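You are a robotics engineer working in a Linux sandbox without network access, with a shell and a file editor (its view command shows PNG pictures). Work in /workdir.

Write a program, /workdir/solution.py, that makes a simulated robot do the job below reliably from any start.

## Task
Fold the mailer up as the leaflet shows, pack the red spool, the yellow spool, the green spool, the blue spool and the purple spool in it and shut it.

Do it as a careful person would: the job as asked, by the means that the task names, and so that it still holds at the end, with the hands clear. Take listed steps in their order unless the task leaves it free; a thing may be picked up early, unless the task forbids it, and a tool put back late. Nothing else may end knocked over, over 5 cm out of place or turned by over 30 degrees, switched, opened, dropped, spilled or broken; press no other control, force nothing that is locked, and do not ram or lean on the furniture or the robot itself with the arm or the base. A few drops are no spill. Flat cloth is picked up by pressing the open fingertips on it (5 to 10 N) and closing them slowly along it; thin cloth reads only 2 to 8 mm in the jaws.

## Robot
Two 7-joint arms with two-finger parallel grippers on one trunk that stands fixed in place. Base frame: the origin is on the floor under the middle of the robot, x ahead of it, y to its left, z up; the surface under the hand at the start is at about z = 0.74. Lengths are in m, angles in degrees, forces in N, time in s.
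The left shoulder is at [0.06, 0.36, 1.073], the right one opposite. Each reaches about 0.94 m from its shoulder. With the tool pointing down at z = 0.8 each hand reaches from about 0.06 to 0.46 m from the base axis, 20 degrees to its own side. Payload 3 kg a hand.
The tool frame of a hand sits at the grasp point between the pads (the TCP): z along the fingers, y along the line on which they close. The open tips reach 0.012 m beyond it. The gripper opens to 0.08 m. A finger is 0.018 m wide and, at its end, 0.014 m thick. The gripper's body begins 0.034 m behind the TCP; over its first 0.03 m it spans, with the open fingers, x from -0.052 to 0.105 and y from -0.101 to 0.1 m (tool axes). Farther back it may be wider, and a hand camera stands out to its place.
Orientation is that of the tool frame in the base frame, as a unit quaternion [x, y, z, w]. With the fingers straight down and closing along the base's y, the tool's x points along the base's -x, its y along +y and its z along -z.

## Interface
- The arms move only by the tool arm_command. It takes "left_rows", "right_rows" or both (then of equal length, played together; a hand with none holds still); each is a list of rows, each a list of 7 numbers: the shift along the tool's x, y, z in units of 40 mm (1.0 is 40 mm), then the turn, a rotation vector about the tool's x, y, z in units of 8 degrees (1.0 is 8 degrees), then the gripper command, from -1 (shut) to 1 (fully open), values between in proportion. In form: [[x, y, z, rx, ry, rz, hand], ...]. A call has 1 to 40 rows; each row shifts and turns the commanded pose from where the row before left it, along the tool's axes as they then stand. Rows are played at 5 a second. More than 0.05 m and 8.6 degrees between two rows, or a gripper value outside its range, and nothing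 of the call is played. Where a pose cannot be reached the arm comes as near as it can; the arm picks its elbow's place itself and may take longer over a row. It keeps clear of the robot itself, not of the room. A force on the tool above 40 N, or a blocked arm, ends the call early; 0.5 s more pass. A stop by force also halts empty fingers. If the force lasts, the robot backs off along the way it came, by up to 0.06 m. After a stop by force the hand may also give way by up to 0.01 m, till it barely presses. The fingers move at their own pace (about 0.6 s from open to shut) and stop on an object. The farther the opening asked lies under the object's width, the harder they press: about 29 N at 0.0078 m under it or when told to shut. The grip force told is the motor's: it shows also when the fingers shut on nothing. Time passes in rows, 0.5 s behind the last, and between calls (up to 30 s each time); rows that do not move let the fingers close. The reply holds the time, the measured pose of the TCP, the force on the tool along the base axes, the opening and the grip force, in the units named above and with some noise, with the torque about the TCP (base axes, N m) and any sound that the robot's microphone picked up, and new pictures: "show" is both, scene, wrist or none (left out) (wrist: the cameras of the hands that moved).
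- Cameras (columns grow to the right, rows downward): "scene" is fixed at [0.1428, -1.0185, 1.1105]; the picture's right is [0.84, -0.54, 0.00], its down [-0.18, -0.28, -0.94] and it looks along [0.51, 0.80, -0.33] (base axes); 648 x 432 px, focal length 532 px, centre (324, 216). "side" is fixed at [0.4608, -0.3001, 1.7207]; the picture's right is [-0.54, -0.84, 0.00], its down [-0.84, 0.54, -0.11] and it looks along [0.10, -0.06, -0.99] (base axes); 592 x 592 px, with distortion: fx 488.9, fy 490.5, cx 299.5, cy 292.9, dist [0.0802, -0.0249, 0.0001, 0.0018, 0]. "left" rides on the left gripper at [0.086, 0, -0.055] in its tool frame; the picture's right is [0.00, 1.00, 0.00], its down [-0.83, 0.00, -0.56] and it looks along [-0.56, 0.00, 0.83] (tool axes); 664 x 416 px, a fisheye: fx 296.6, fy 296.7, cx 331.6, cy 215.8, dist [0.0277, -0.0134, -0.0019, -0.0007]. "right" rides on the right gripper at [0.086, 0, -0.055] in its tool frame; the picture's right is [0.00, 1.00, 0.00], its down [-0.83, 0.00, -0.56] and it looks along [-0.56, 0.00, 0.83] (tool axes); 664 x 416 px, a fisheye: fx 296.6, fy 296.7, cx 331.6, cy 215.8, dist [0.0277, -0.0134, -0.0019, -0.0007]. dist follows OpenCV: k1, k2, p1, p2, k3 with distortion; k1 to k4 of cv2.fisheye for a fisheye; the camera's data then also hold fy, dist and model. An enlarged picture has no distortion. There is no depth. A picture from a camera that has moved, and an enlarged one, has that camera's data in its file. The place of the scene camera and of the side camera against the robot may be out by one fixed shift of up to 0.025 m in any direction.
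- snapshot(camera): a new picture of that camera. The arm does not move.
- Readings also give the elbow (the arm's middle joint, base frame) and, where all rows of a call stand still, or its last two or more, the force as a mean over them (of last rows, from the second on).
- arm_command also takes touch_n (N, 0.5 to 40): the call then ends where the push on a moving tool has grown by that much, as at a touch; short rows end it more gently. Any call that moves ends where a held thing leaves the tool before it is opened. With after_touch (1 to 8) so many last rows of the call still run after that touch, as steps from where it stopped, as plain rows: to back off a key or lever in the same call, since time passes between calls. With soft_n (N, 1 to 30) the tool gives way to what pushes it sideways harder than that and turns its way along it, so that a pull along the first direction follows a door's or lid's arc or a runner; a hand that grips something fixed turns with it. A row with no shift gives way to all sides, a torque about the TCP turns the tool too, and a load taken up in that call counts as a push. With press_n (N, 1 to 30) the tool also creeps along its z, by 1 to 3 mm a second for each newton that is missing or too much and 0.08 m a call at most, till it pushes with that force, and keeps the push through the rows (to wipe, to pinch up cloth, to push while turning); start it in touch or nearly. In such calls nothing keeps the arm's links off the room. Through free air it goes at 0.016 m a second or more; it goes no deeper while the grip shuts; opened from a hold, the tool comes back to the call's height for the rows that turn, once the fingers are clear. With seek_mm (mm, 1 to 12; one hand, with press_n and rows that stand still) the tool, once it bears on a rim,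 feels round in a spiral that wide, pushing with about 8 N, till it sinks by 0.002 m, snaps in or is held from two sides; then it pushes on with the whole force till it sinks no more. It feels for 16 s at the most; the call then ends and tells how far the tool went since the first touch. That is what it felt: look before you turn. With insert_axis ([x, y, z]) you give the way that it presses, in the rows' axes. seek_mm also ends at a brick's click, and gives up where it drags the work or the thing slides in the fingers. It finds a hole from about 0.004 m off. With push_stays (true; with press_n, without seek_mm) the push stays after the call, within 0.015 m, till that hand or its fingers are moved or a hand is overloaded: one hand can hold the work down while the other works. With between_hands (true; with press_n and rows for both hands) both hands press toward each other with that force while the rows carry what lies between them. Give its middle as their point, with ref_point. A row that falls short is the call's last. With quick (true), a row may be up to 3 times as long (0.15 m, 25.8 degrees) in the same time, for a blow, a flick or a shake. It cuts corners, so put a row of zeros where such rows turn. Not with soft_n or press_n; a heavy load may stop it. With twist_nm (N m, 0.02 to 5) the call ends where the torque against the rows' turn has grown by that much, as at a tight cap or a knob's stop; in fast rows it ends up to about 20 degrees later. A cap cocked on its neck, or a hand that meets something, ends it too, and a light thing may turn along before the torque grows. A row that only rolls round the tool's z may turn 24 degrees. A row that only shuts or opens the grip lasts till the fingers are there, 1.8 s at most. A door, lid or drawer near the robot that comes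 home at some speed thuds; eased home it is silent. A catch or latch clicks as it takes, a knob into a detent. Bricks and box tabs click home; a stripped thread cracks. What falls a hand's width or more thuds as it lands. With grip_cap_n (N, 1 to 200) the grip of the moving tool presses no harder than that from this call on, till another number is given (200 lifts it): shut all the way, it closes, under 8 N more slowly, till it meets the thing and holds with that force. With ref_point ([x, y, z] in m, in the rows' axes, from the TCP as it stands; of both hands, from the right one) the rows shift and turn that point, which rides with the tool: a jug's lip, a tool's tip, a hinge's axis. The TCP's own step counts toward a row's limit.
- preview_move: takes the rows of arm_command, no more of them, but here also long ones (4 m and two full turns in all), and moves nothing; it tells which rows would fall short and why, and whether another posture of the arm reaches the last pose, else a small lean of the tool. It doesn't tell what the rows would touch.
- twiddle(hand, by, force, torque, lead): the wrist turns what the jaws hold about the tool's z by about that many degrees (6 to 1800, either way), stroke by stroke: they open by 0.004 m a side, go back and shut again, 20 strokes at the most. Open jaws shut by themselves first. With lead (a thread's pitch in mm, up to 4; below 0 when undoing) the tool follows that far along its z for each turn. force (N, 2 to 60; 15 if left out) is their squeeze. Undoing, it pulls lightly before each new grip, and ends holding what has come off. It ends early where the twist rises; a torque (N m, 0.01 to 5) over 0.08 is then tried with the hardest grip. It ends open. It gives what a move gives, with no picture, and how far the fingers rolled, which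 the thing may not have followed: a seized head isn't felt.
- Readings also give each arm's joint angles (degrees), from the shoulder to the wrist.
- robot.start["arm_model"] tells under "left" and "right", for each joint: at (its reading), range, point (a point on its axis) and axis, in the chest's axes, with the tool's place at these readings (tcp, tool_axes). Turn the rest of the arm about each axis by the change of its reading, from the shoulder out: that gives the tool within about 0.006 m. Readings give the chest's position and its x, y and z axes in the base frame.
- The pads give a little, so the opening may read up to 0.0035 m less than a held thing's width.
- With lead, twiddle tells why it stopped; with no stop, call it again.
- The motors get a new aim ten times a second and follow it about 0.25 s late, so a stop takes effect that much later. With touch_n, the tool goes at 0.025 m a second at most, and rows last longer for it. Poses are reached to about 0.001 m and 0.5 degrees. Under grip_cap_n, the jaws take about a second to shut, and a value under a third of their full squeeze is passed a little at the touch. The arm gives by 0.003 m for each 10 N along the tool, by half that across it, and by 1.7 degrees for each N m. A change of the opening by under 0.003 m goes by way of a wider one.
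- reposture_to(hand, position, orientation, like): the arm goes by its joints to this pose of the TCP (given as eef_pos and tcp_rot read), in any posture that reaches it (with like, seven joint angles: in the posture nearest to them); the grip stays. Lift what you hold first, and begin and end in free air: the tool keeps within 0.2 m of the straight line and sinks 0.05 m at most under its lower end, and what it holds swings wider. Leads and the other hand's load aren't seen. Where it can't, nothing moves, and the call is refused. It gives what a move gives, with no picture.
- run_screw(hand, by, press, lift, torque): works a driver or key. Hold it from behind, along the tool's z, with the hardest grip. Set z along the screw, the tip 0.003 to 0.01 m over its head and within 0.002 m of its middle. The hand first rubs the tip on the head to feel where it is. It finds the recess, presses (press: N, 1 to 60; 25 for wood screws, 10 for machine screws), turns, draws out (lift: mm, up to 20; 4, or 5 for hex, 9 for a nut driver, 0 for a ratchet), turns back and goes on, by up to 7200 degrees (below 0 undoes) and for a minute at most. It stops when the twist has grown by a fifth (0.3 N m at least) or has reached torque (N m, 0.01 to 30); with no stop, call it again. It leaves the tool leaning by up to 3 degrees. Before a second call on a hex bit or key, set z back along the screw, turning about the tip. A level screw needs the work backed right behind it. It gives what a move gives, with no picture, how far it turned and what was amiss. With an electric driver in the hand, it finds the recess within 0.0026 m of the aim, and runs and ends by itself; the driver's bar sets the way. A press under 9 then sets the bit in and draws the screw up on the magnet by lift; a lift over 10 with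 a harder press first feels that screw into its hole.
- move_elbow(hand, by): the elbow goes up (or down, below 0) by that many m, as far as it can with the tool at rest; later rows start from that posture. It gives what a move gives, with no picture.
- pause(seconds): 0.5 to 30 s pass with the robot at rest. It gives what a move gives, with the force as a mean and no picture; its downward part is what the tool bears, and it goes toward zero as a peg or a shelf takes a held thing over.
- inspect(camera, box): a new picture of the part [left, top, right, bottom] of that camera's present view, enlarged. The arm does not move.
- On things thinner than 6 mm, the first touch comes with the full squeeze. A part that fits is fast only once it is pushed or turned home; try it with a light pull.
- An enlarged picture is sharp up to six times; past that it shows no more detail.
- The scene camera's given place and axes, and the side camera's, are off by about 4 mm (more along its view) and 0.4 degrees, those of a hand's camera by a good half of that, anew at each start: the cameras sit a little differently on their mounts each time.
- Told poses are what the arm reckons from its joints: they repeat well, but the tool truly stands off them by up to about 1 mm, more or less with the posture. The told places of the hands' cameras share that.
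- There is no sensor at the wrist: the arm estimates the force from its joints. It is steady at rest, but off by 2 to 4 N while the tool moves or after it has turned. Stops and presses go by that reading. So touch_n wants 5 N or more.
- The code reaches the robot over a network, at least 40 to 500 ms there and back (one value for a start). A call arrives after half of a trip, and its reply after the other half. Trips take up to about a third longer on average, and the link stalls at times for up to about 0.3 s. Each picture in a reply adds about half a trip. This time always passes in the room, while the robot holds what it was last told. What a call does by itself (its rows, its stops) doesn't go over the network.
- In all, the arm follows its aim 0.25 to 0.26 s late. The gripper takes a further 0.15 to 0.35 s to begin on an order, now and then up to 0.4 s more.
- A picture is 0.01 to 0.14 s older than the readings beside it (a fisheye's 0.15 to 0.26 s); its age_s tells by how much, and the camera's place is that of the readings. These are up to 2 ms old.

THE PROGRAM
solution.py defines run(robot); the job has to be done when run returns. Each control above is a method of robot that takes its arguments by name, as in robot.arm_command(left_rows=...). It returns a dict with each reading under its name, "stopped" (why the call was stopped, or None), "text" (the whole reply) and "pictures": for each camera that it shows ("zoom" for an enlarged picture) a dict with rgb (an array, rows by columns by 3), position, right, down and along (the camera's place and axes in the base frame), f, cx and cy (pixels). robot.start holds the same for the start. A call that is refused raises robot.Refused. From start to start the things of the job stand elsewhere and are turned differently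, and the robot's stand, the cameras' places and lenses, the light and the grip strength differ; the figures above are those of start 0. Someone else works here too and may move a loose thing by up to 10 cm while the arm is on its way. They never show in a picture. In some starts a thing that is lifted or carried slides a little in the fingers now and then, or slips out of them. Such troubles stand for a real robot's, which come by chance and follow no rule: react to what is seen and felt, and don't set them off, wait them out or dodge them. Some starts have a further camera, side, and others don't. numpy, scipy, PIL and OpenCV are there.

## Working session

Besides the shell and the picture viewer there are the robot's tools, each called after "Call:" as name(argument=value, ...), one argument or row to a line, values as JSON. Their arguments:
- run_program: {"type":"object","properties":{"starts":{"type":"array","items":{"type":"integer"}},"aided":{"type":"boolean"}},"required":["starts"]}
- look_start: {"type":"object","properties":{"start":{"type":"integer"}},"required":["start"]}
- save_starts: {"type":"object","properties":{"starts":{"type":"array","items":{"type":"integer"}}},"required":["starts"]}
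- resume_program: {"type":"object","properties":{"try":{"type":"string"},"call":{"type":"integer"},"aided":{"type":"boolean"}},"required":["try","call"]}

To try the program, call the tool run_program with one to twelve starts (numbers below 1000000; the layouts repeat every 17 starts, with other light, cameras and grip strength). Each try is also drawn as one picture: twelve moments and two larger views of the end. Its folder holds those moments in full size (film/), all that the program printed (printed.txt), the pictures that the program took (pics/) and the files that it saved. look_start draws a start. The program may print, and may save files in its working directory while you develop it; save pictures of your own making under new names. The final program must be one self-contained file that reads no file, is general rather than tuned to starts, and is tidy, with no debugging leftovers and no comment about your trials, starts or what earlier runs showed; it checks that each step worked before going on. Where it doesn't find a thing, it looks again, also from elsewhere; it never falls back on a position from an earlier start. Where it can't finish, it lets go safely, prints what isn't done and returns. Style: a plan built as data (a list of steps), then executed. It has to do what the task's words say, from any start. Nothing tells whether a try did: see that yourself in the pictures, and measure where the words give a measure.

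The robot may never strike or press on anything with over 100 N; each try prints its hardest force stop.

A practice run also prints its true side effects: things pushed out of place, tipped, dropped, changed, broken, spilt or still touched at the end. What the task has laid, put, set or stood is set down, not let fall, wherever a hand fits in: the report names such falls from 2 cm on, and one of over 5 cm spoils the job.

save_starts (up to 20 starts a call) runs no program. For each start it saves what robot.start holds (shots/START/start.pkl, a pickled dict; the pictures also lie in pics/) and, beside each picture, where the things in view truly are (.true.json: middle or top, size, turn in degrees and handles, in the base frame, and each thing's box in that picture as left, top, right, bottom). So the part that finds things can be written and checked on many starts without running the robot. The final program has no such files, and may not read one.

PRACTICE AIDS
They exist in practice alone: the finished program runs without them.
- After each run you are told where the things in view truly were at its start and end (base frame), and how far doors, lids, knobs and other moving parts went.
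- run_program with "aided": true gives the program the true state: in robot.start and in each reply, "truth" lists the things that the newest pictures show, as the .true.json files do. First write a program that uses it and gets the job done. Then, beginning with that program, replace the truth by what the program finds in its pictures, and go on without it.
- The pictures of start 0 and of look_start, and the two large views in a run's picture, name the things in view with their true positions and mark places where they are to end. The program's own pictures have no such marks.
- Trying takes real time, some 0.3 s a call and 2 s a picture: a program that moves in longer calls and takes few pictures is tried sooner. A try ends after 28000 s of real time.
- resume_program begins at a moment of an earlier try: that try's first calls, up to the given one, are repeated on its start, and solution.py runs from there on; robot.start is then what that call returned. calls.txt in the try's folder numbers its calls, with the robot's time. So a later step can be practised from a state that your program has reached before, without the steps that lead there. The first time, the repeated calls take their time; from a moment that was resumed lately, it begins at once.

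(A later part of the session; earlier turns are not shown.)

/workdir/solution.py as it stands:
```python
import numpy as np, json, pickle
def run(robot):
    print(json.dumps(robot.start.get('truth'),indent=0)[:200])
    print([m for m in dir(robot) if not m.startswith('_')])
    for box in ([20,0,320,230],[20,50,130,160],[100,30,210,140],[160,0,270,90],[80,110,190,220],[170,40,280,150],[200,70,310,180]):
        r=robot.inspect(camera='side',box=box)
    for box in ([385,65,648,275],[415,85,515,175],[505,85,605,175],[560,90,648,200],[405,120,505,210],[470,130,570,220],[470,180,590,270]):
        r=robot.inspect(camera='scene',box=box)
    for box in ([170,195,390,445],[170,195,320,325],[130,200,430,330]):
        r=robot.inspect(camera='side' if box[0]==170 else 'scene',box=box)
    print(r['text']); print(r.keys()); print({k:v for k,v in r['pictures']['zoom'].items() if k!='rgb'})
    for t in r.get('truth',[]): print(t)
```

View /workdir/tmp/a.png

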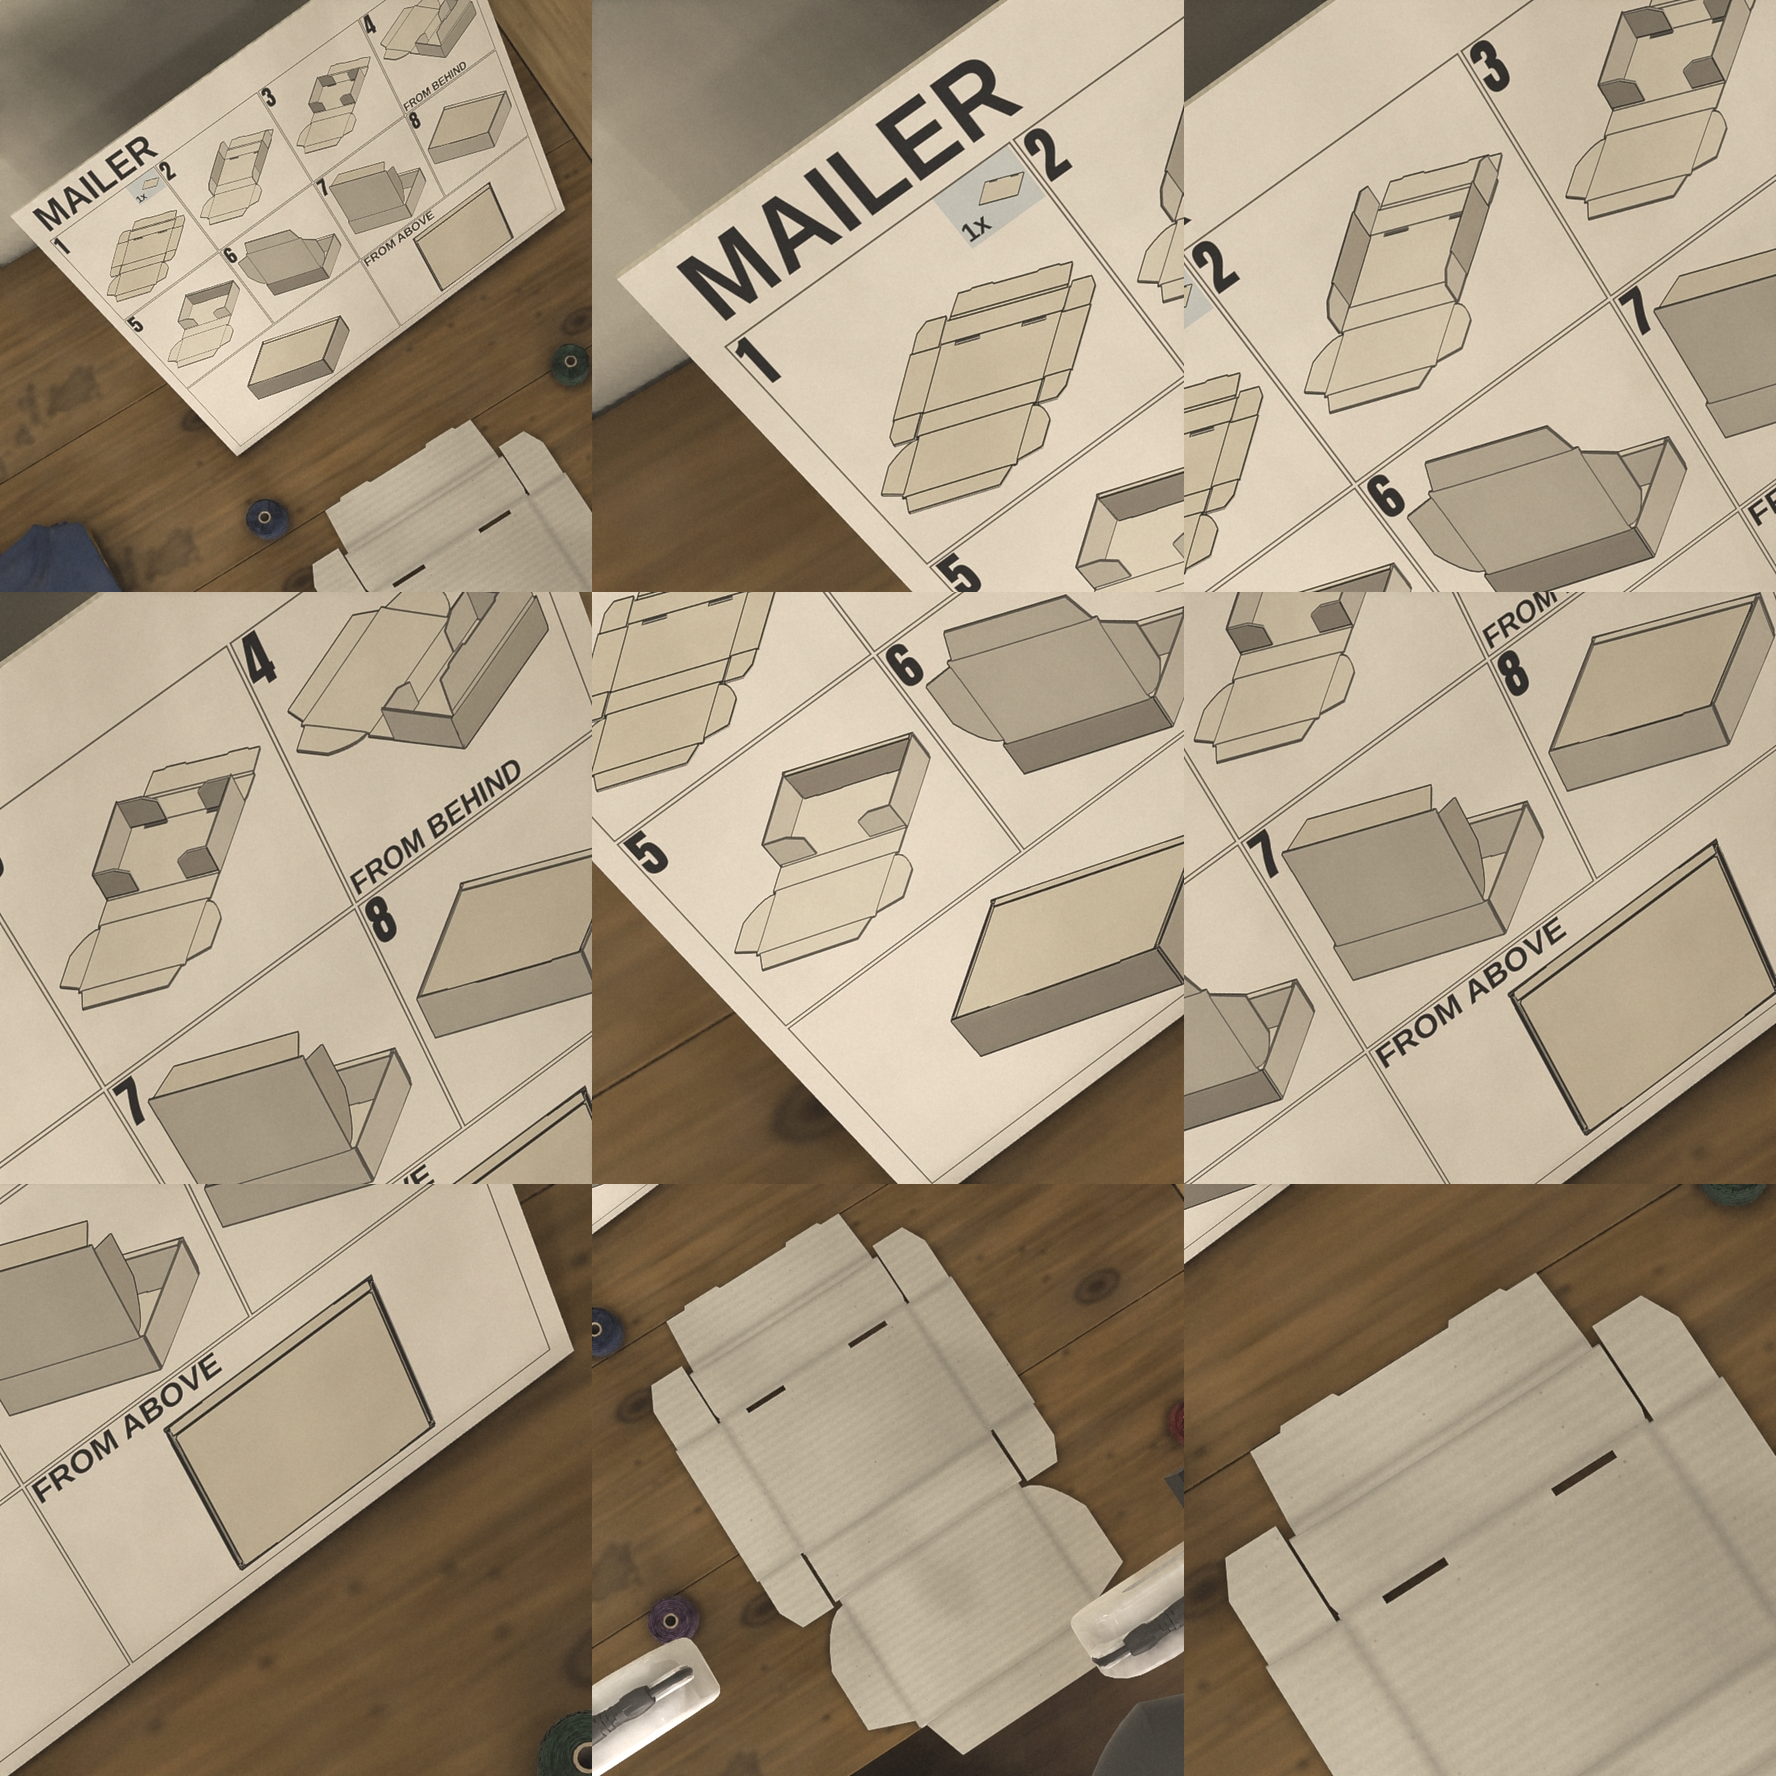

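View /workdir/tmp/b.png

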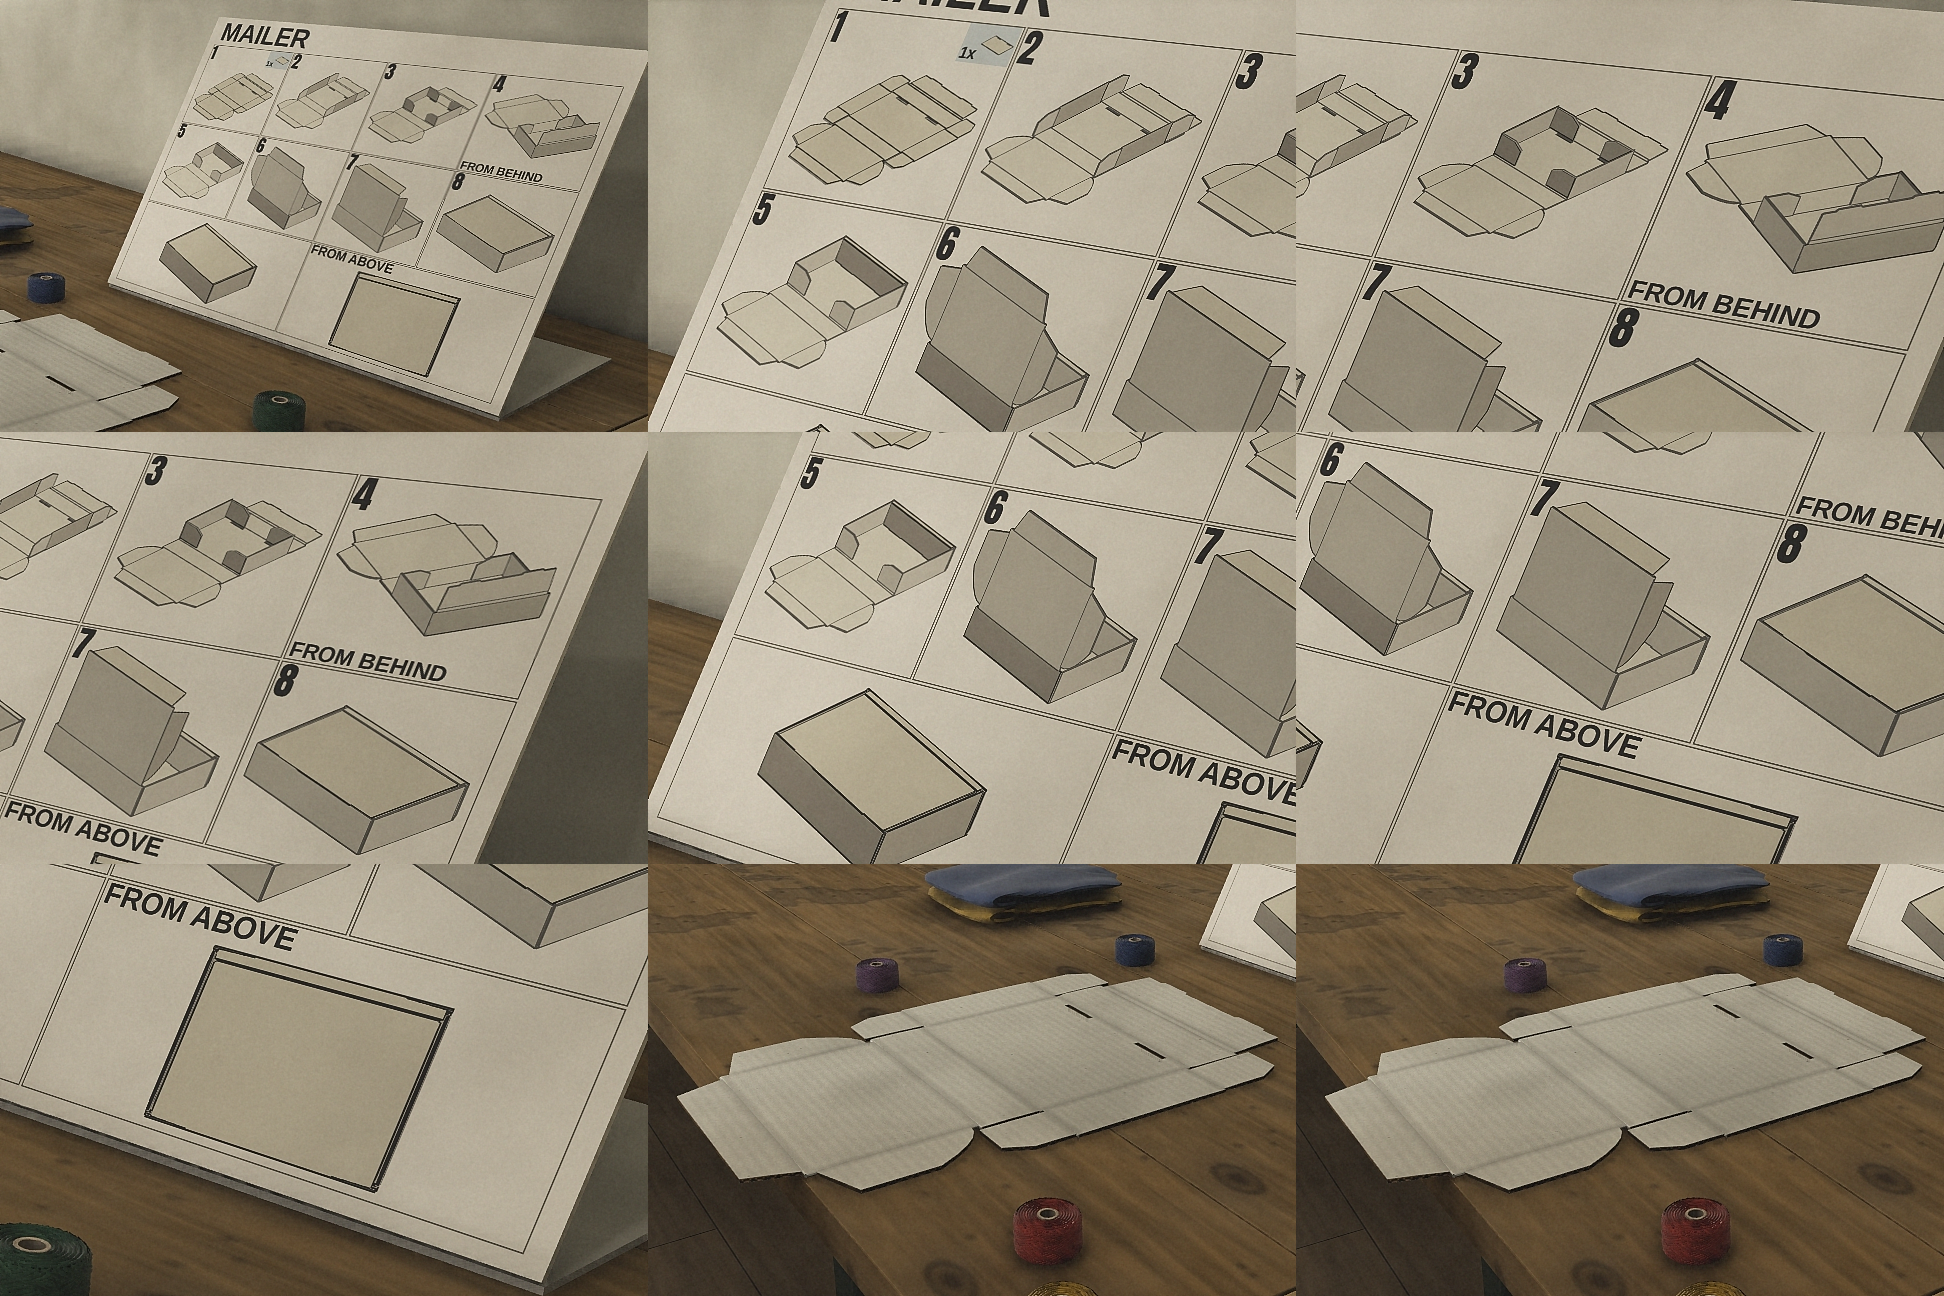

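```bash
cd /workdir; cat > geo.py <<'E'
import pickle,json,glob,numpy as np,collections,cv2
A=collections.defaultdict(list)
for s in range(17):
    T={}
    for f in glob.glob(f'shots/{s}/pics/*.true.json'):
        for t in json.load(open(f))['things']: T[t['name']]=t
    m=T['mailer'];a=np.radians(m['yaw']);R=np.array([[np.cos(a),-np.sin(a),0],[np.sin(a),np.cos(a),0],[0,0,1]]);c=np.array(m['centre']);c[2]=.74
    for k,v in T.items():
        if 'pivot' in v:
            A[k].append(np.r_[R.T@(v['pivot']-c),R.T@(v['centre']-c),R.T@v['axis']/1000,R.T@(v['handles'][0]-c) if 'handles' in v else [0,0,0]])
np.set_printoptions(precision=1,suppress=True,linewidth=200)
for k,v in sorted(A.items()): print(k,len(v),np.mean(v,0)*1000)
for s in (3,):
    for t in json.load(open(f'shots/{s}/pics/000_side.true.json'))['things']:
        if 'shut_open' in t: print(t['name'],t['shut_open'])
im=cv2.imread('runs/002_start0/pics/015_zoom.png');c=json.load(open('runs/002_start0/pics/015_zoom.json'))
a=np.radians(90.4);S=3.5
u,v=np.meshgrid(np.arange(-160,160,1/S),np.arange(290,-190,-1/S))
P=np.stack([.587+(u*np.cos(a)-v*np.sin(a))/1e3,-.308+(u*np.sin(a)+v*np.cos(a))/1e3,u*0+.743],-1)-c['position']
z=P@c['along'];x=P@c['right']/z*c['f']+c['cx'];y=P@c['down']/z*c['f']+c['cy']
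o=cv2.remap(im,x.astype('f'),y.astype('f'),cv2.INTER_CUBIC)
cv2.imwrite('tmp/a.png',o)
E
python3 geo.py
```

```text
mailer back wall 5 [-0.3 66.5  1.6 -0.3 89.1  1.6  1.  -0.   0.   0.   0.   0. ]
mailer front wall 16 [ -0.2 -66.7   1.3  -0.2 -89.4   1.3  -1.    0.    0.    0.    0.    0. ]
mailer inner wall 15 [  -0.2 -118.5    1.2   -0.3 -140.6    1.2   -1.     0.     0.    -0.3 -154.8    1.2]
mailer left back ear 10 [-114.8   63.1    1.3 -114.1   88.7    1.3    1.    -0.     0.  -104.8  107.7    1.3]
mailer left front ear 14 [-114.9  -63.2    1.2 -114.1  -91.8    1.2   -1.     0.     0.  -104.9 -114.     1.2]
mailer left lid wing 5 [ -87.3  173.1    1.  -104.1  175.8    1.     0.     1.     0.  -116.4  186.     1. ]
mailer left side 14 [ -91.7    0.1    1.2 -114.4   -0.     1.2    0.     1.     0.     0.     0.     0. ]
mailer lid 1 [ -1. 112.   1.  -1. 173.   1.   1.   0.   0.   0.   0.   0.]
mailer lid flap 1 [ -2. 235.   1.  -2. 253.   1.   1.   0.   0.  -2. 264.   1.]
mailer right back ear 9 [114.9  63.3   1.4 113.7  88.4   1.4   1.   -0.    0.  109.7 107.6   1.4]
mailer right front ear 14 [ 114.5  -63.4    1.2  113.8  -91.9    1.2   -1.     0.     0.   109.6 -114.1    1.2]
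mailer right lid wing 2 [ 86.3 173.8   1.  103.4 176.5   1.    0.   -1.    0.  115.4 186.9   1. ]
mailer right side 14 [ 91.3  -0.1   1.3 114.2  -0.1   1.3  -0.   -1.    0.    0.    0.    0. ]
mailer wall top 15 [  -0.1 -111.6    1.2   -0.1 -115.2    1.2   -1.     0.     0.     0.     0.     0. ]
mailer right front ear [90.0, 0.0]
mailer left front ear [90.0, 0.0]
mailer front wall [90.0, 0.0]
mailer right side [90.0, 0.0]
mailer wall top [90.0, 0.0]
mailer left side [90.0, 0.0]
mailer inner wall [90.0, 0.0]
mailer left back ear [90.0, 0.0]
mailer right back ear [90.0, 0.0]
```

View /workdir/runs/002_start0/film.png

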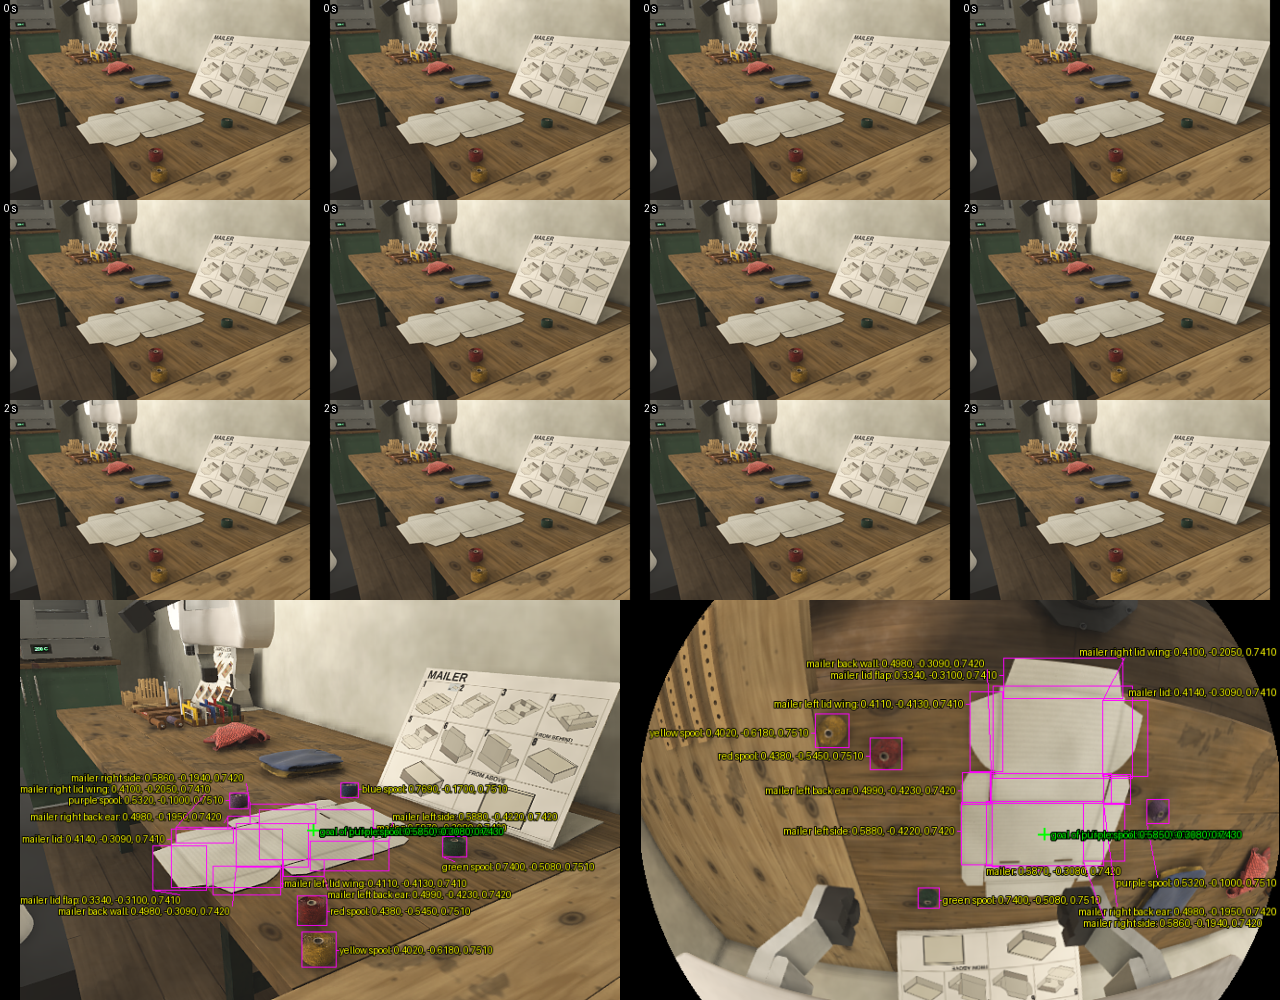

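View /workdir/tmp/a.png

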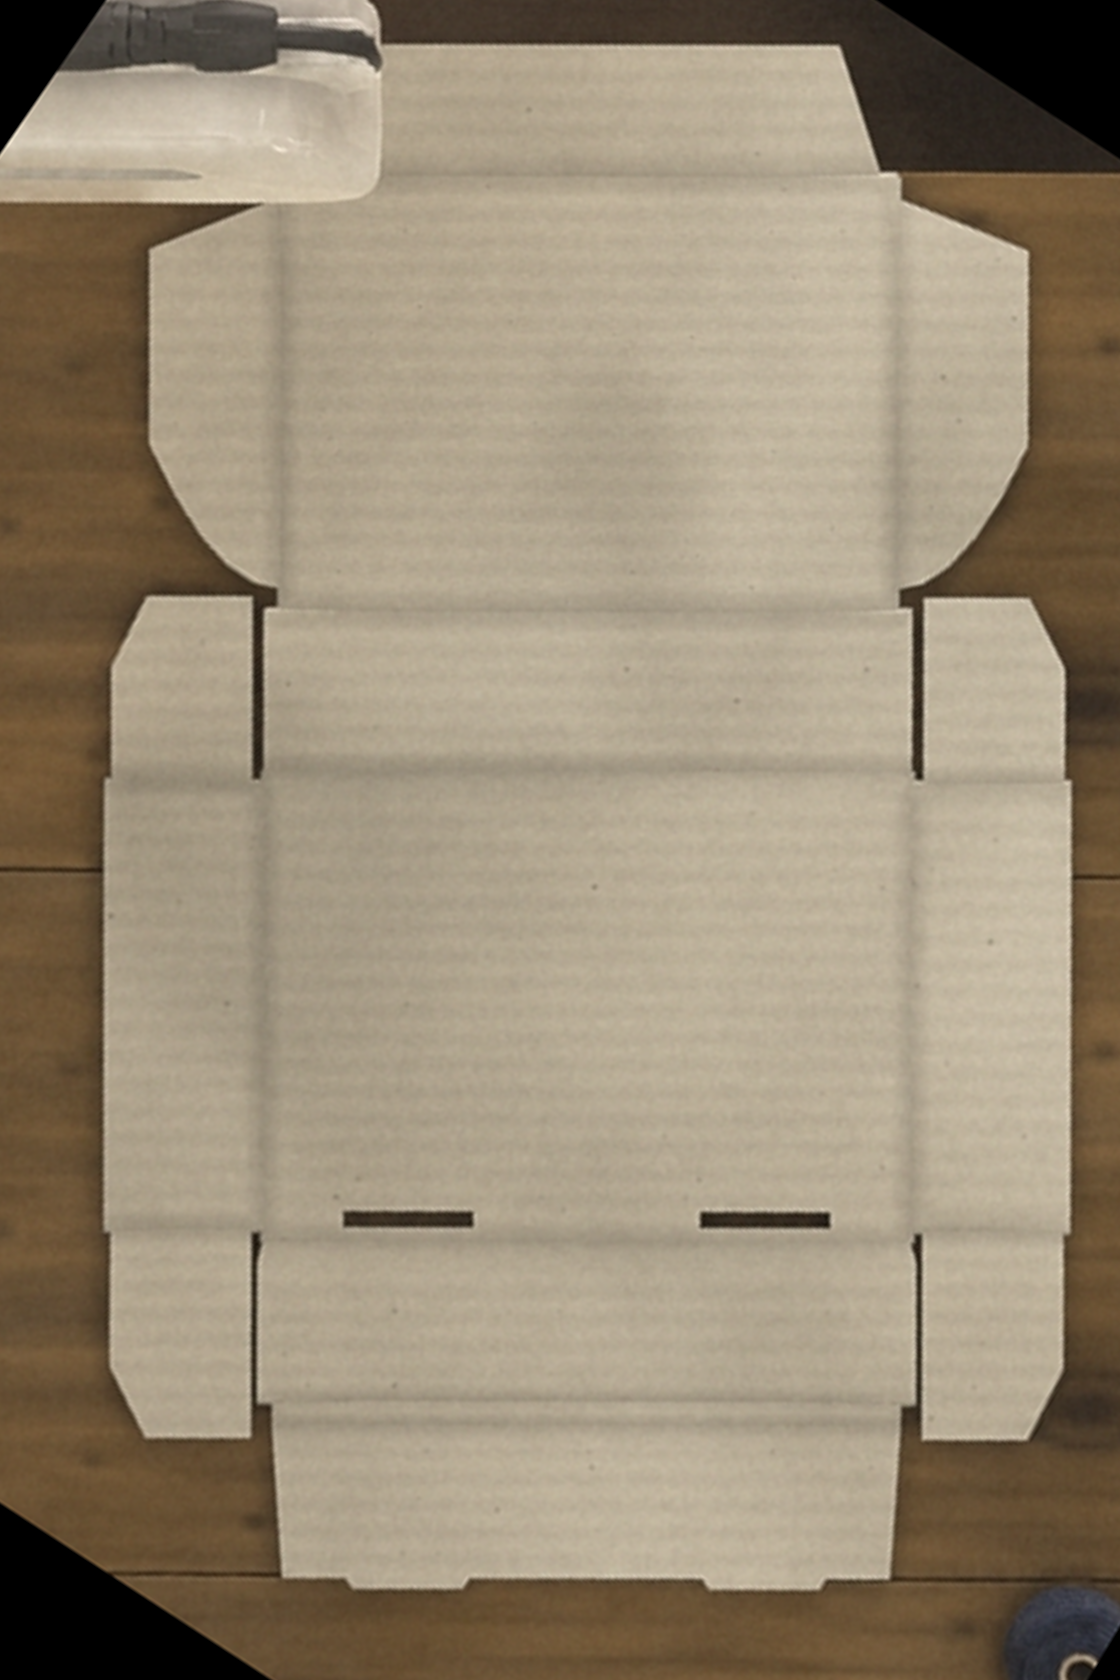

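```bash
cd /workdir; python3 -c "
import importlib
for m in ['mujoco','matplotlib','skimage','sklearn','numba','torch','pybullet']:
    try: importlib.import_module(m); print(m,'yes')
    except Exception as e: print(m,'no')
"; which gcc g++ cc; python3 --version
```

```text
mujoco yes
matplotlib no
skimage no
sklearn no
numba no
torch no
pybullet no
Python 3.13.15which: no gcc in (/usr/local/sbin:/usr/local/bin:/usr/sbin:/usr/bin:/sbin:/bin)
which: no g++ in (/usr/local/sbin:/usr/local/bin:/usr/sbin:/usr/bin:/sbin:/bin)
which: no cc in (/usr/local/sbin:/usr/local/bin:/usr/sbin:/usr/bin:/sbin:/bin)
```

```bash
cd /workdir; python3 -c "import mujoco; print(mujoco.__version__)"
cat > lib0.py <<'E'
import numpy as np, pickle, time
from scipy.spatial.transform import Rotation as Rot
np.set_printoptions(precision=4,suppress=True,linewidth=200)
H=('left','right')
def rv(v): return Rot.from_rotvec(np.radians(v)).as_matrix()
def unit(v): v=np.array(v,float); return v/np.linalg.norm(v)
def frame(z,x):
    z=unit(z); x=np.array(x,float); x=unit(x-z*(x@z)); return np.stack([x,np.cross(z,x),z],1)
DOWN=frame([0,0,-1],[-1,0,0])
class Bot:
    def __init__(s,robot):
        s.r=robot; s.last=robot.start; s.T={}; s.cmd={}; s.g={}; s.note(robot.start)
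        for h in H: s.sync(h); s.g[h]=s.last[h+'_opening']
    def note(s,r):
        if 'left_eef_pos' in r or 'right_eef_pos' in r: s.last={**s.last,**r}
        s.fresh=[t['name'] for t in r.get('truth') or []]
        for t in r.get('truth') or []: s.T[t['name']]=t
        return r
    def pose(s,h): return np.array(s.last[h+'_eef_pos']),Rot.from_quat(s.last[h+'_tcp_rot']).as_matrix()
    def sync(s,h): s.cmd[h]=s.pose(h)
    def F(s,h): return np.array(s.last[h+'_wrist_force'])
    def move(s,step=.04,ang=8,left=None,right=None,**kw):
        W={h:w for h,w in (('left',left),('right',right)) if w}
        n=max(len(w) for w in W.values()); rows={h:[] for h in W}; poses={h:[] for h in W}
        cur={h:(*s.cmd[h],s.g[h]) for h in W}
        for i in range(n):
            tg={}; k=1
            for h,w in W.items():
                t=w[min(i,len(w)-1)]; t=tuple(c if v is None else v for c,v in zip(cur[h],tuple(t)+(None,)*(3-len(t)))); tg[h]=t
                k=max(k,np.linalg.norm(t[0]-cur[h][0])/step,np.degrees(Rot.from_matrix(cur[h][1].T@t[1]).magnitude())/ang)
            k=int(np.ceil(k-1e-6))
            for h in W:
                p,R,g=cur[h]; d=(np.array(tg[h][0])-p)/k; w=Rot.from_matrix(R.T@tg[h][1]).as_rotvec(degrees=True)/k
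                for j in range(k):
                    rows[h].append([*(R.T@d/.04),*(w/8),float(np.clip(tg[h][2]/.04-1,-1,1))]); p=p+d; R=R@rv(w); poses[h].append((p,R,tg[h][2]))
                cur[h]=(p,R,tg[h][2])
        N=len(next(iter(rows.values())))
        for a in range(0,N,40):
            r=s.note(s.r.arm_command(**{h+'_rows':[[float(x) for x in q] for q in rows[h][a:a+40]] for h in W},**kw))
            for h in W:
                e=poses[h][min(a+40,N)-1]; s.cmd[h]=e[:2]; s.g[h]=e[2]
            if r['stopped'] or 'press_n' in kw or 'soft_n' in kw:
                for h in W: s.sync(h)
            if r['stopped']: print('  STOP',r['stopped']); break
        return r
    def mailer(s):
        m=s.T['mailer']; s.M=rv([0,0,m['yaw']]); s.o=np.array([*m['centre'][:2],.74])
    def P(s,x,y,z): return s.o+s.M@np.array([x,y,z])/1e3
    def L(s,p): return s.M.T@(p-s.o)*1e3
    def ang(s,*names):
        m=s.T['mailer']
        return ' '.join(f"{''.join(w[0] for w in k.split()[1:])}={v['now']:.0f}" for k,v in sorted(s.T.items()) if 'now' in v and k in s.fresh and abs(v['now'])>.4)+f" |{m['centre']} y{m['yaw']} t{m['tilt']}"
    def zoom(s,cam,p,half):
        c=s.r.start['pictures'].get(cam) or s.r.snapshot(camera=cam)['pictures'][cam]; s.r.start['pictures'][cam]=c
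        d=np.array(p)-c['position']; z=d@c['along']; u=d@c['right']/z*c['f']+c['cx']; v=d@c['down']/z*c['f']+c['cy']; w=half/z*c['f']; Hh,Ww=c['rgb'].shape[:2]; k=Hh/Ww
        return s.note(s.r.inspect(camera=cam,box=[int(max(0,u-w)),int(max(0,v-w*k)),int(min(Ww,u+w)),int(min(Hh,v+w*k))]))
E
cat > e1.py <<'E'
def run(robot):
    b=Bot(robot); b.mailer()
    c=robot.start['pictures']['scene']
    p=np.array([.42,-.55,.93]); v=unit(p-c['position']); hv=unit([v[0],v[1],0]); 
    z=unit(np.array([0,0,-1.])-v*(-v[2]))
    R=frame(z,-hv)
    r=b.move(right=[(p,R,.03)],left=[(np.array([.45,.1,1.05]),None,None)]); print(r['text']); print(r.keys()); print(b.cmd['right'][0],b.fresh)
    b.zoom('scene',p,.05); b.zoom('scene',p-z*.05,.16)
    R=R@rv([0,0,90])
    r=b.move(right=[(p,R,.0)])
    b.zoom('scene',p,.05); b.zoom('scene',p-z*.05,.16)
    p2=np.array([.5,-.15,.93]); v=unit(p2-c['position']); hv=unit([v[0],v[1],0]); z=unit(np.array([0,0,-1.])-v*(-v[2]))
    r=b.move(right=[(np.array([.3,-.45,1.0]),DOWN,0)],left=[(p2,frame(z,-hv)@rv([0,0,90]),0)])
    b.zoom('scene',p2-z*.05,.16)
    r=robot.preview_move(right_rows=[[-1,0,.5,0,0,0,1]]*10+[[-1,0,0,0,0,0,1]]*8); print(r['text'])
    r=b.move(right=[(np.array([.55,-.52,.80]),DOWN,0),(np.array([.55,-.52,.765]),DOWN,0)])
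    r=b.move(right=[(np.array([.55,-.52,.74]),DOWN,0)],step=.002,touch_n=5); print(r['text'])
    for i in range(3):
        r=b.move(right=[(None,)]*2); print(b.pose('right')[0],b.F('right'))
    for i in range(4):
        r=b.move(right=[(b.cmd['right'][0]+[0,0,-.001],)]); print(b.cmd['right'][0],b.pose('right')[0],b.F('right'))
    for i in range(8):
        r=b.move(right=[(b.cmd['right'][0]+[0,0,.001],)]); print(b.cmd['right'][0],b.pose('right')[0],b.F('right'))
    b.zoom('scene',b.pose('right')[0],.06)
E
cat lib0.py e1.py > solution.py
```

```text
3.10.0
```

Call:
run_program(
  starts=[0],
  aided=true,
)

```text
start 0: the program ran to its end; ended at 27 s after 27 calls; force stops 0; side effects: none; picture: runs/003_start0/film.png
truly, at the start (base frame, m): mailer middle [0.587, -0.308, 0.742], turned 90.0 degrees; red spool middle [0.438, -0.545, 0.751], turned -1.0 degrees; mailer inside top [0.585, -0.308, 0.743], turned 90.0 degrees; yellow spool middle [0.402, -0.618, 0.751], turned 131.0 degrees; green spool middle [0.74, -0.508, 0.751], turned 144.0 degrees; blue spool middle [0.769, -0.17, 0.751], turned -123.0 degrees; purple spool middle [0.532, -0.1, 0.751], turned 152.0 degrees; mailer left lid wing middle [0.411, -0.413, 0.741], turned to 0.0 degrees (shut 90.0, open 0.0); mailer left back ear middle [0.499, -0.423, 0.742], turned to 0.0 degrees (shut 90.0, open 0.0); mailer lid middle [0.414, -0.309, 0.741], turned to 0.0 degrees (shut 90.0, open 0.0); mailer lid flap middle [0.334, -0.31, 0.741], turned to -0.0 degrees (shut 90.0, open 0.0); mailer right back ear middle [0.498, -0.195, 0.742], turned to 0.0 degrees (shut 90.0, open 0.0); mailer right lid wing middle [0.41, -0.205, 0.741], turned to 0.0 degrees (shut 90.0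, open 0.0); mailer back wall middle [0.498, -0.309, 0.742], turned to -0.0 degrees (shut 90.0, open 0.0); mailer right side middle [0.586, -0.194, 0.742], turned to -0.0 degrees (shut 90.0, open 0.0); mailer left side middle [0.588, -0.422, 0.742], turned to -0.0 degrees (shut 90.0, open 0.0)
truly, at the end (base frame, m): mailer middle [0.587, -0.308, 0.742], turned 90.0 degrees; red spool middle [0.438, -0.545, 0.751], turned -1.0 degrees; mailer inside top [0.585, -0.308, 0.743], turned 90.0 degrees; yellow spool middle [0.402, -0.618, 0.751], turned 131.0 degrees; green spool middle [0.74, -0.508, 0.751], turned 144.0 degrees; blue spool middle [0.769, -0.17, 0.751], turned -123.0 degrees; purple spool middle [0.532, -0.1, 0.751], turned 152.0 degrees; mailer left side middle [0.588, -0.422, 0.742], turned to -0.0 degrees (shut 90.0, open 0.0); mailer left back ear middle [0.499, -0.423, 0.742], turned to 0.0 degrees (shut 90.0, open 0.0); mailer left front ear middle [0.679, -0.422, 0.742], turned to -0.0 degrees (shut 90.0, open 0.0); mailer left lid wing middle [0.411, -0.413, 0.741], turned to 0.0 degrees (shut 90.0, open 0.0); mailer right back ear middle [0.498, -0.195, 0.742], turned to 0.0 degrees (shut 90.0, open 0.0); mailer right side middle [0.586, -0.194, 0.742], turned to -0.0 degrees (shut 90.0, open 0.0); mailer right lid wing middle [0.41, -0.205, 0.741], turned to 0.0 degrees (shut 90.0, open 0.0); mailer back wall middle [0.498, -0.309, 0.742], turned to -0.0 degrees (shut 90.0, open 0.0); mailer front wall middle [0.676, -0.308, 0.742], turned to -0.0 degrees (shut 90.0, open 0.0)
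truly, parts that move: mailer left lid wing turns from 90 (shut) to 0 (open) degrees: 0 at the start, 0 to 0 on the way, 0 at the end; mailer left back ear turns from 90 (shut) to 0 (open) degrees: 0 at the start, 0 to 0 on the way, 0 at the end; mailer lid turns from 90 (shut) to 0 (open) degrees: 0 at the start, 0 to 0 on the way, 0 at the end; mailer lid flap turns from 90 (shut) to 0 (open) degrees: -0 at the start, -0 to -0 on the way, -0 at the end; mailer right back ear turns from 90 (shut) to 0 (open) degrees: 0 at the start, 0 to 0 on the way, 0 at the end; mailer right lid wing turns from 90 (shut) to 0 (open) degrees: 0 at the start, 0 to 0 on the way, 0 at the end; mailer back wall turns from 90 (shut) to 0 (open) degrees: -0 at the start, -0 to -0 on the way, -0 at the end; mailer right side turns from 90 (shut) to 0 (open) degrees: -0 at the start, -0 to -0 on the way, -0 at the end
tures'])
[ 0.42 -0.55  0.93] ['mailer', 'red spool', 'mailer inside', 'yellow spool', 'green spool', 'blue spool', 'purple spool', 'mailer left lid wing', 'mailer left back ear', 'mailer left side', 'mailer lid', 'mailer back wall', 'mailer lid flap', 'mailer left front ear', 'dobby lag', 'mailer right lid wing']
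right hand would fall short: row 15, 16, 17, 18 (row 15: the arm is stretched; short by 0.04 m and 0.0 degrees; no clear posture reaches the last pose from here)
  STOP stopped in row 9 (right hand): the force on the tool changed by as much as was asked; the commanded pose now lies on the row's line, as far along as the tool got
t: 14.2
left_eef_pos: [0.5003, -0.1492, 0.9302]
left_tcp_rot: [0.192, 0.977, -0.093, -0.02]
left_wrist_force: [0.7, 0.3, -0.9]
left_moment: [-0.13, 0.24, 0.25]
left_opening: 0.0
left_finger_force: 23.1
left_joint angles: [42.8, 28.4, 5.1, 101.6, 10.5, 46.1, 17.9]
left_elbow: [0.2191, 0.203, 1.3118]
right_eef_pos: [0.5499, -0.5209, 0.7522]
right_tcp_rot: [0.001, 1.0, 0.001, 0.001]
right_wrist_force: [2.5, 2.1, 1.0]
right_moment: [-0.27, 0.07, 0.06]
right_opening: 0.0
right_finger_force: 19.9
right_joint angles: [-7.8, 31.6, -8.4, 131.1, 14.7, 18.0, -28.8]
right_elbow: [0.2911, -0.4041, 1.299]
right joints allow a turn about the tool's z of: [180.0, -230.0]
chest position: [-0.0001, -0.0, 1.0731]
chest axes: [[1.0, 0.0, 0.0], [0.0, 1.0, 0.0], [0.0, 0.0, 1.0]]
stopped in row 9 (right hand): the force on the tool changed by as much as was asked; the commanded pose now lies on the row's line, as far along as the tool got
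[ 0.55   -0.5209  0.7522] [2.6 1.5 0.9]
[ 0.55   -0.5209  0.7522] [2.3 1.5 0.7]
[ 0.55   -0.5209  0.7522] [2.2 1.6 0.6]
[ 0.5499 -0.5209  0.7512] [ 0.55   -0.5209  0.7522] [1.7 2.3 3.5]
[ 0.5499 -0.5209  0.7502] [ 0.55   -0.5209  0.7521] [1.1 2.7 5.9]
[ 0.5499 -0.5209  0.7492] [ 0.55   -0.5209  0.7521] [0.2 3.  8.4]
[ 0.5499 -0.5209  0.7482] [ 0.55   -0.5209  0.7521] [-0.4  3.2 10.3]
[ 0.5499 -0.5209  0.7492] [ 0.55   -0.5209  0.7521] [0.3 2.8 7.6]
[ 0.5499 -0.5209  0.7502] [ 0.55   -0.5209  0.7521] [1.1 2.9 6.2]
[ 0.5499 -0.5209  0.7512] [ 0.55   -0.5209  0.7521] [1.6 2.4 4. ]
[ 0.5499 -0.5209  0.7522] [ 0.5499 -0.5209  0.7522] [1.5 2.1 1.6]
[ 0.5499 -0.5209  0.7532] [ 0.5498 -0.5207  0.753 ] [0.5 1.2 0.4]
[ 0.5499 -0.5209  0.7542] [ 0.5499 -0.5209  0.7539] [-0.3  0.   0.8]
[ 0.5499 -0.5209  0.7552] [ 0.5499 -0.521   0.7549] [-1.3  0.7 -0.3]
[ 0.5499 -0.5209  0.7562] [ 0.5498 -0.5209  0.756 ] [-0.4  0.5  1. ]
```

```bash
cd /workdir; cat > mont.py <<'E'
import sys,glob,cv2,numpy as np,os
# usage: mont.py [run|-] pattern cols width [from to]
run=sys.argv[1]; run=sorted(glob.glob('runs/*'))[-1] if run=='-' else glob.glob(f'runs/{run}*')[0]
fs=sorted(glob.glob(f'{run}/{sys.argv[2]}.png')); cols=int(sys.argv[3]); w=int(sys.argv[4])
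if len(sys.argv)>5: fs=[fs[int(i)] for i in sys.argv[5].split(',')] if ',' in sys.argv[5] else fs[int(sys.argv[5]):int(sys.argv[6]) if len(sys.argv)>6 else None]
ims=[]
for f in fs:
    a=cv2.imread(f); a=cv2.resize(a,(w,int(a.shape[0]*w/a.shape[1])),interpolation=cv2.INTER_AREA); cv2.putText(a,os.path.basename(f)[:-4],(3,14),0,.45,(0,255,255),1); ims.append(a)
rows=[]
for i in range(0,len(ims),cols):
    r=ims[i:i+cols]; h=max(a.shape[0] for a in r); o=np.zeros((h,w*cols,3),'u1')
    for j,a in enumerate(r): o[:a.shape[0],j*w:j*w+w]=a
    rows.append(o)
cv2.imwrite('tmp/a.png',np.vstack(rows)); print(run,len(fs))
E
cat > pr <<'E'
#!/bin/bash
cat $(ls -d /workdir/runs/${1}* | tail -1)/printed.txt
E
chmod +x pr; ./pr; python3 mont.py - 'pics/*zoom' 2 648
```

```text
t: 2.2
left_eef_pos: [0.4496, 0.0997, 1.0504]
left_tcp_rot: [0.0, 1.0, -0.001, 0.0]
left_wrist_force: [0.2, -0.6, -0.4]
left_moment: [-0.08, -0.06, 0.19]
left_opening: 0.08
left_finger_force: 0.0
left_joint angles: [35.9, -12.1, -2.1, 135.4, -0.4, 56.6, 34.1]
left_elbow: [0.073, 0.3541, 1.3991]
right_eef_pos: [0.4201, -0.5501, 0.9304]
right_tcp_rot: [-0.49, 0.857, -0.078, -0.141]
right_wrist_force: [-4.2, 3.1, -1.4]
right_moment: [-0.22, -0.67, 0.27]
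right_opening: 0.0304
right_finger_force: 0.0
right_joint angles: [-17.9, -8.2, -4.9, 151.1, -28.3, 43.5, -60.6]
right_elbow: [0.092, -0.3781, 1.398]
left joints allow a turn about the tool's z of: [250.0, -90.0]
right joints allow a turn about the tool's z of: [180.0, -150.0]
chest position: [-0.0002, -0.0, 1.0731]
chest axes: [[1.0, 0.0001, 0.0001], [-0.0001, 1.0, 0.0], [-0.0001, 0.0, 1.0]]
dict_keys(['stopped', 'text', 't', 'left_eef_pos', 'left_tcp_rot', 'left_wrist_force', 'left_moment', 'left_opening', 'left_finger_force', 'left_joint angles', 'left_elbow', 'right_eef_pos', 'right_tcp_rot', 'right_wrist_force', 'right_moment', 'right_opening', 'right_finger_force', 'right_joint angles', 'right_elbow', "left joints allow a turn about the tool's z of", "right joints allow a turn about the tool's z of", 'chest position', 'chest axes', 'truth', 'pictures'])
[ 0.42 -0.55  0.93] ['mailer', 'red spool', 'mailer inside', 'yellow spool', 'green spool', 'blue spool', 'purple spool', 'mailer left lid wing', 'mailer left back ear', 'mailer left side', 'mailer lid', 'mailer back wall', 'mailer lid flap', 'mailer left front ear', 'dobby lag', 'mailer right lid wing']
right hand would fall short: row 15, 16, 17, 18 (row 15: the arm is stretched; short by 0.04 m and 0.0 degrees; no clear posture reaches the last pose from here)
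  STOP stopped in row 9 (right hand): the force on the tool changed by as much as was asked; the commanded pose now lies on the row's line, as far along as the tool got
t: 14.2
left_eef_pos: [0.5003, -0.1492, 0.9302]
left_tcp_rot: [0.192, 0.977, -0.093, -0.02]
left_wrist_force: [0.7, 0.3, -0.9]
left_moment: [-0.13, 0.24, 0.25]
left_opening: 0.0
left_finger_force: 23.1
left_joint angles: [42.8, 28.4, 5.1, 101.6, 10.5, 46.1, 17.9]
left_elbow: [0.2191, 0.203, 1.3118]
right_eef_pos: [0.5499, -0.5209, 0.7522]
right_tcp_rot: [0.001, 1.0, 0.001, 0.001]
right_wrist_force: [2.5, 2.1, 1.0]
right_moment: [-0.27, 0.07, 0.06]
right_opening: 0.0
right_finger_force: 19.9
right_joint angles: [-7.8, 31.6, -8.4, 131.1, 14.7, 18.0, -28.8]
right_elbow: [0.2911, -0.4041, 1.299]
right joints allow a turn about the tool's z of: [180.0, -230.0]
chest position: [-0.0001, -0.0, 1.0731]
chest axes: [[1.0, 0.0, 0.0], [0.0, 1.0, 0.0], [0.0, 0.0, 1.0]]
stopped in row 9 (right hand): the force on the tool changed by as much as was asked; the commanded pose now lies on the row's line, as far along as the tool got
[ 0.55   -0.5209  0.7522] [2.6 1.5 0.9]
[ 0.55   -0.5209  0.7522] [2.3 1.5 0.7]
[ 0.55   -0.5209  0.7522] [2.2 1.6 0.6]
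[ 0.5499 -0.5209  0.7512] [ 0.55   -0.5209  0.7522] [1.7 2.3 3.5]
[ 0.5499 -0.5209  0.7502] [ 0.55   -0.5209  0.7521] [1.1 2.7 5.9]
[ 0.5499 -0.5209  0.7492] [ 0.55   -0.5209  0.7521] [0.2 3.  8.4]
[ 0.5499 -0.5209  0.7482] [ 0.55   -0.5209  0.7521] [-0.4  3.2 10.3]
[ 0.5499 -0.5209  0.7492] [ 0.55   -0.5209  0.7521] [0.3 2.8 7.6]
[ 0.5499 -0.5209  0.7502] [ 0.55   -0.5209  0.7521] [1.1 2.9 6.2]
[ 0.5499 -0.5209  0.7512] [ 0.55   -0.5209  0.7521] [1.6 2.4 4. ]
[ 0.5499 -0.5209  0.7522] [ 0.5499 -0.5209  0.7522] [1.5 2.1 1.6]
[ 0.5499 -0.5209  0.7532] [ 0.5498 -0.5207  0.753 ] [0.5 1.2 0.4]
[ 0.5499 -0.5209  0.7542] [ 0.5499 -0.5209  0.7539] [-0.3  0.   0.8]
[ 0.5499 -0.5209  0.7552] [ 0.5499 -0.521   0.7549] [-1.3  0.7 -0.3]
[ 0.5499 -0.5209  0.7562] [ 0.5498 -0.5209  0.756 ] [-0.4  0.5  1. ]
runs/003_start0 6
```

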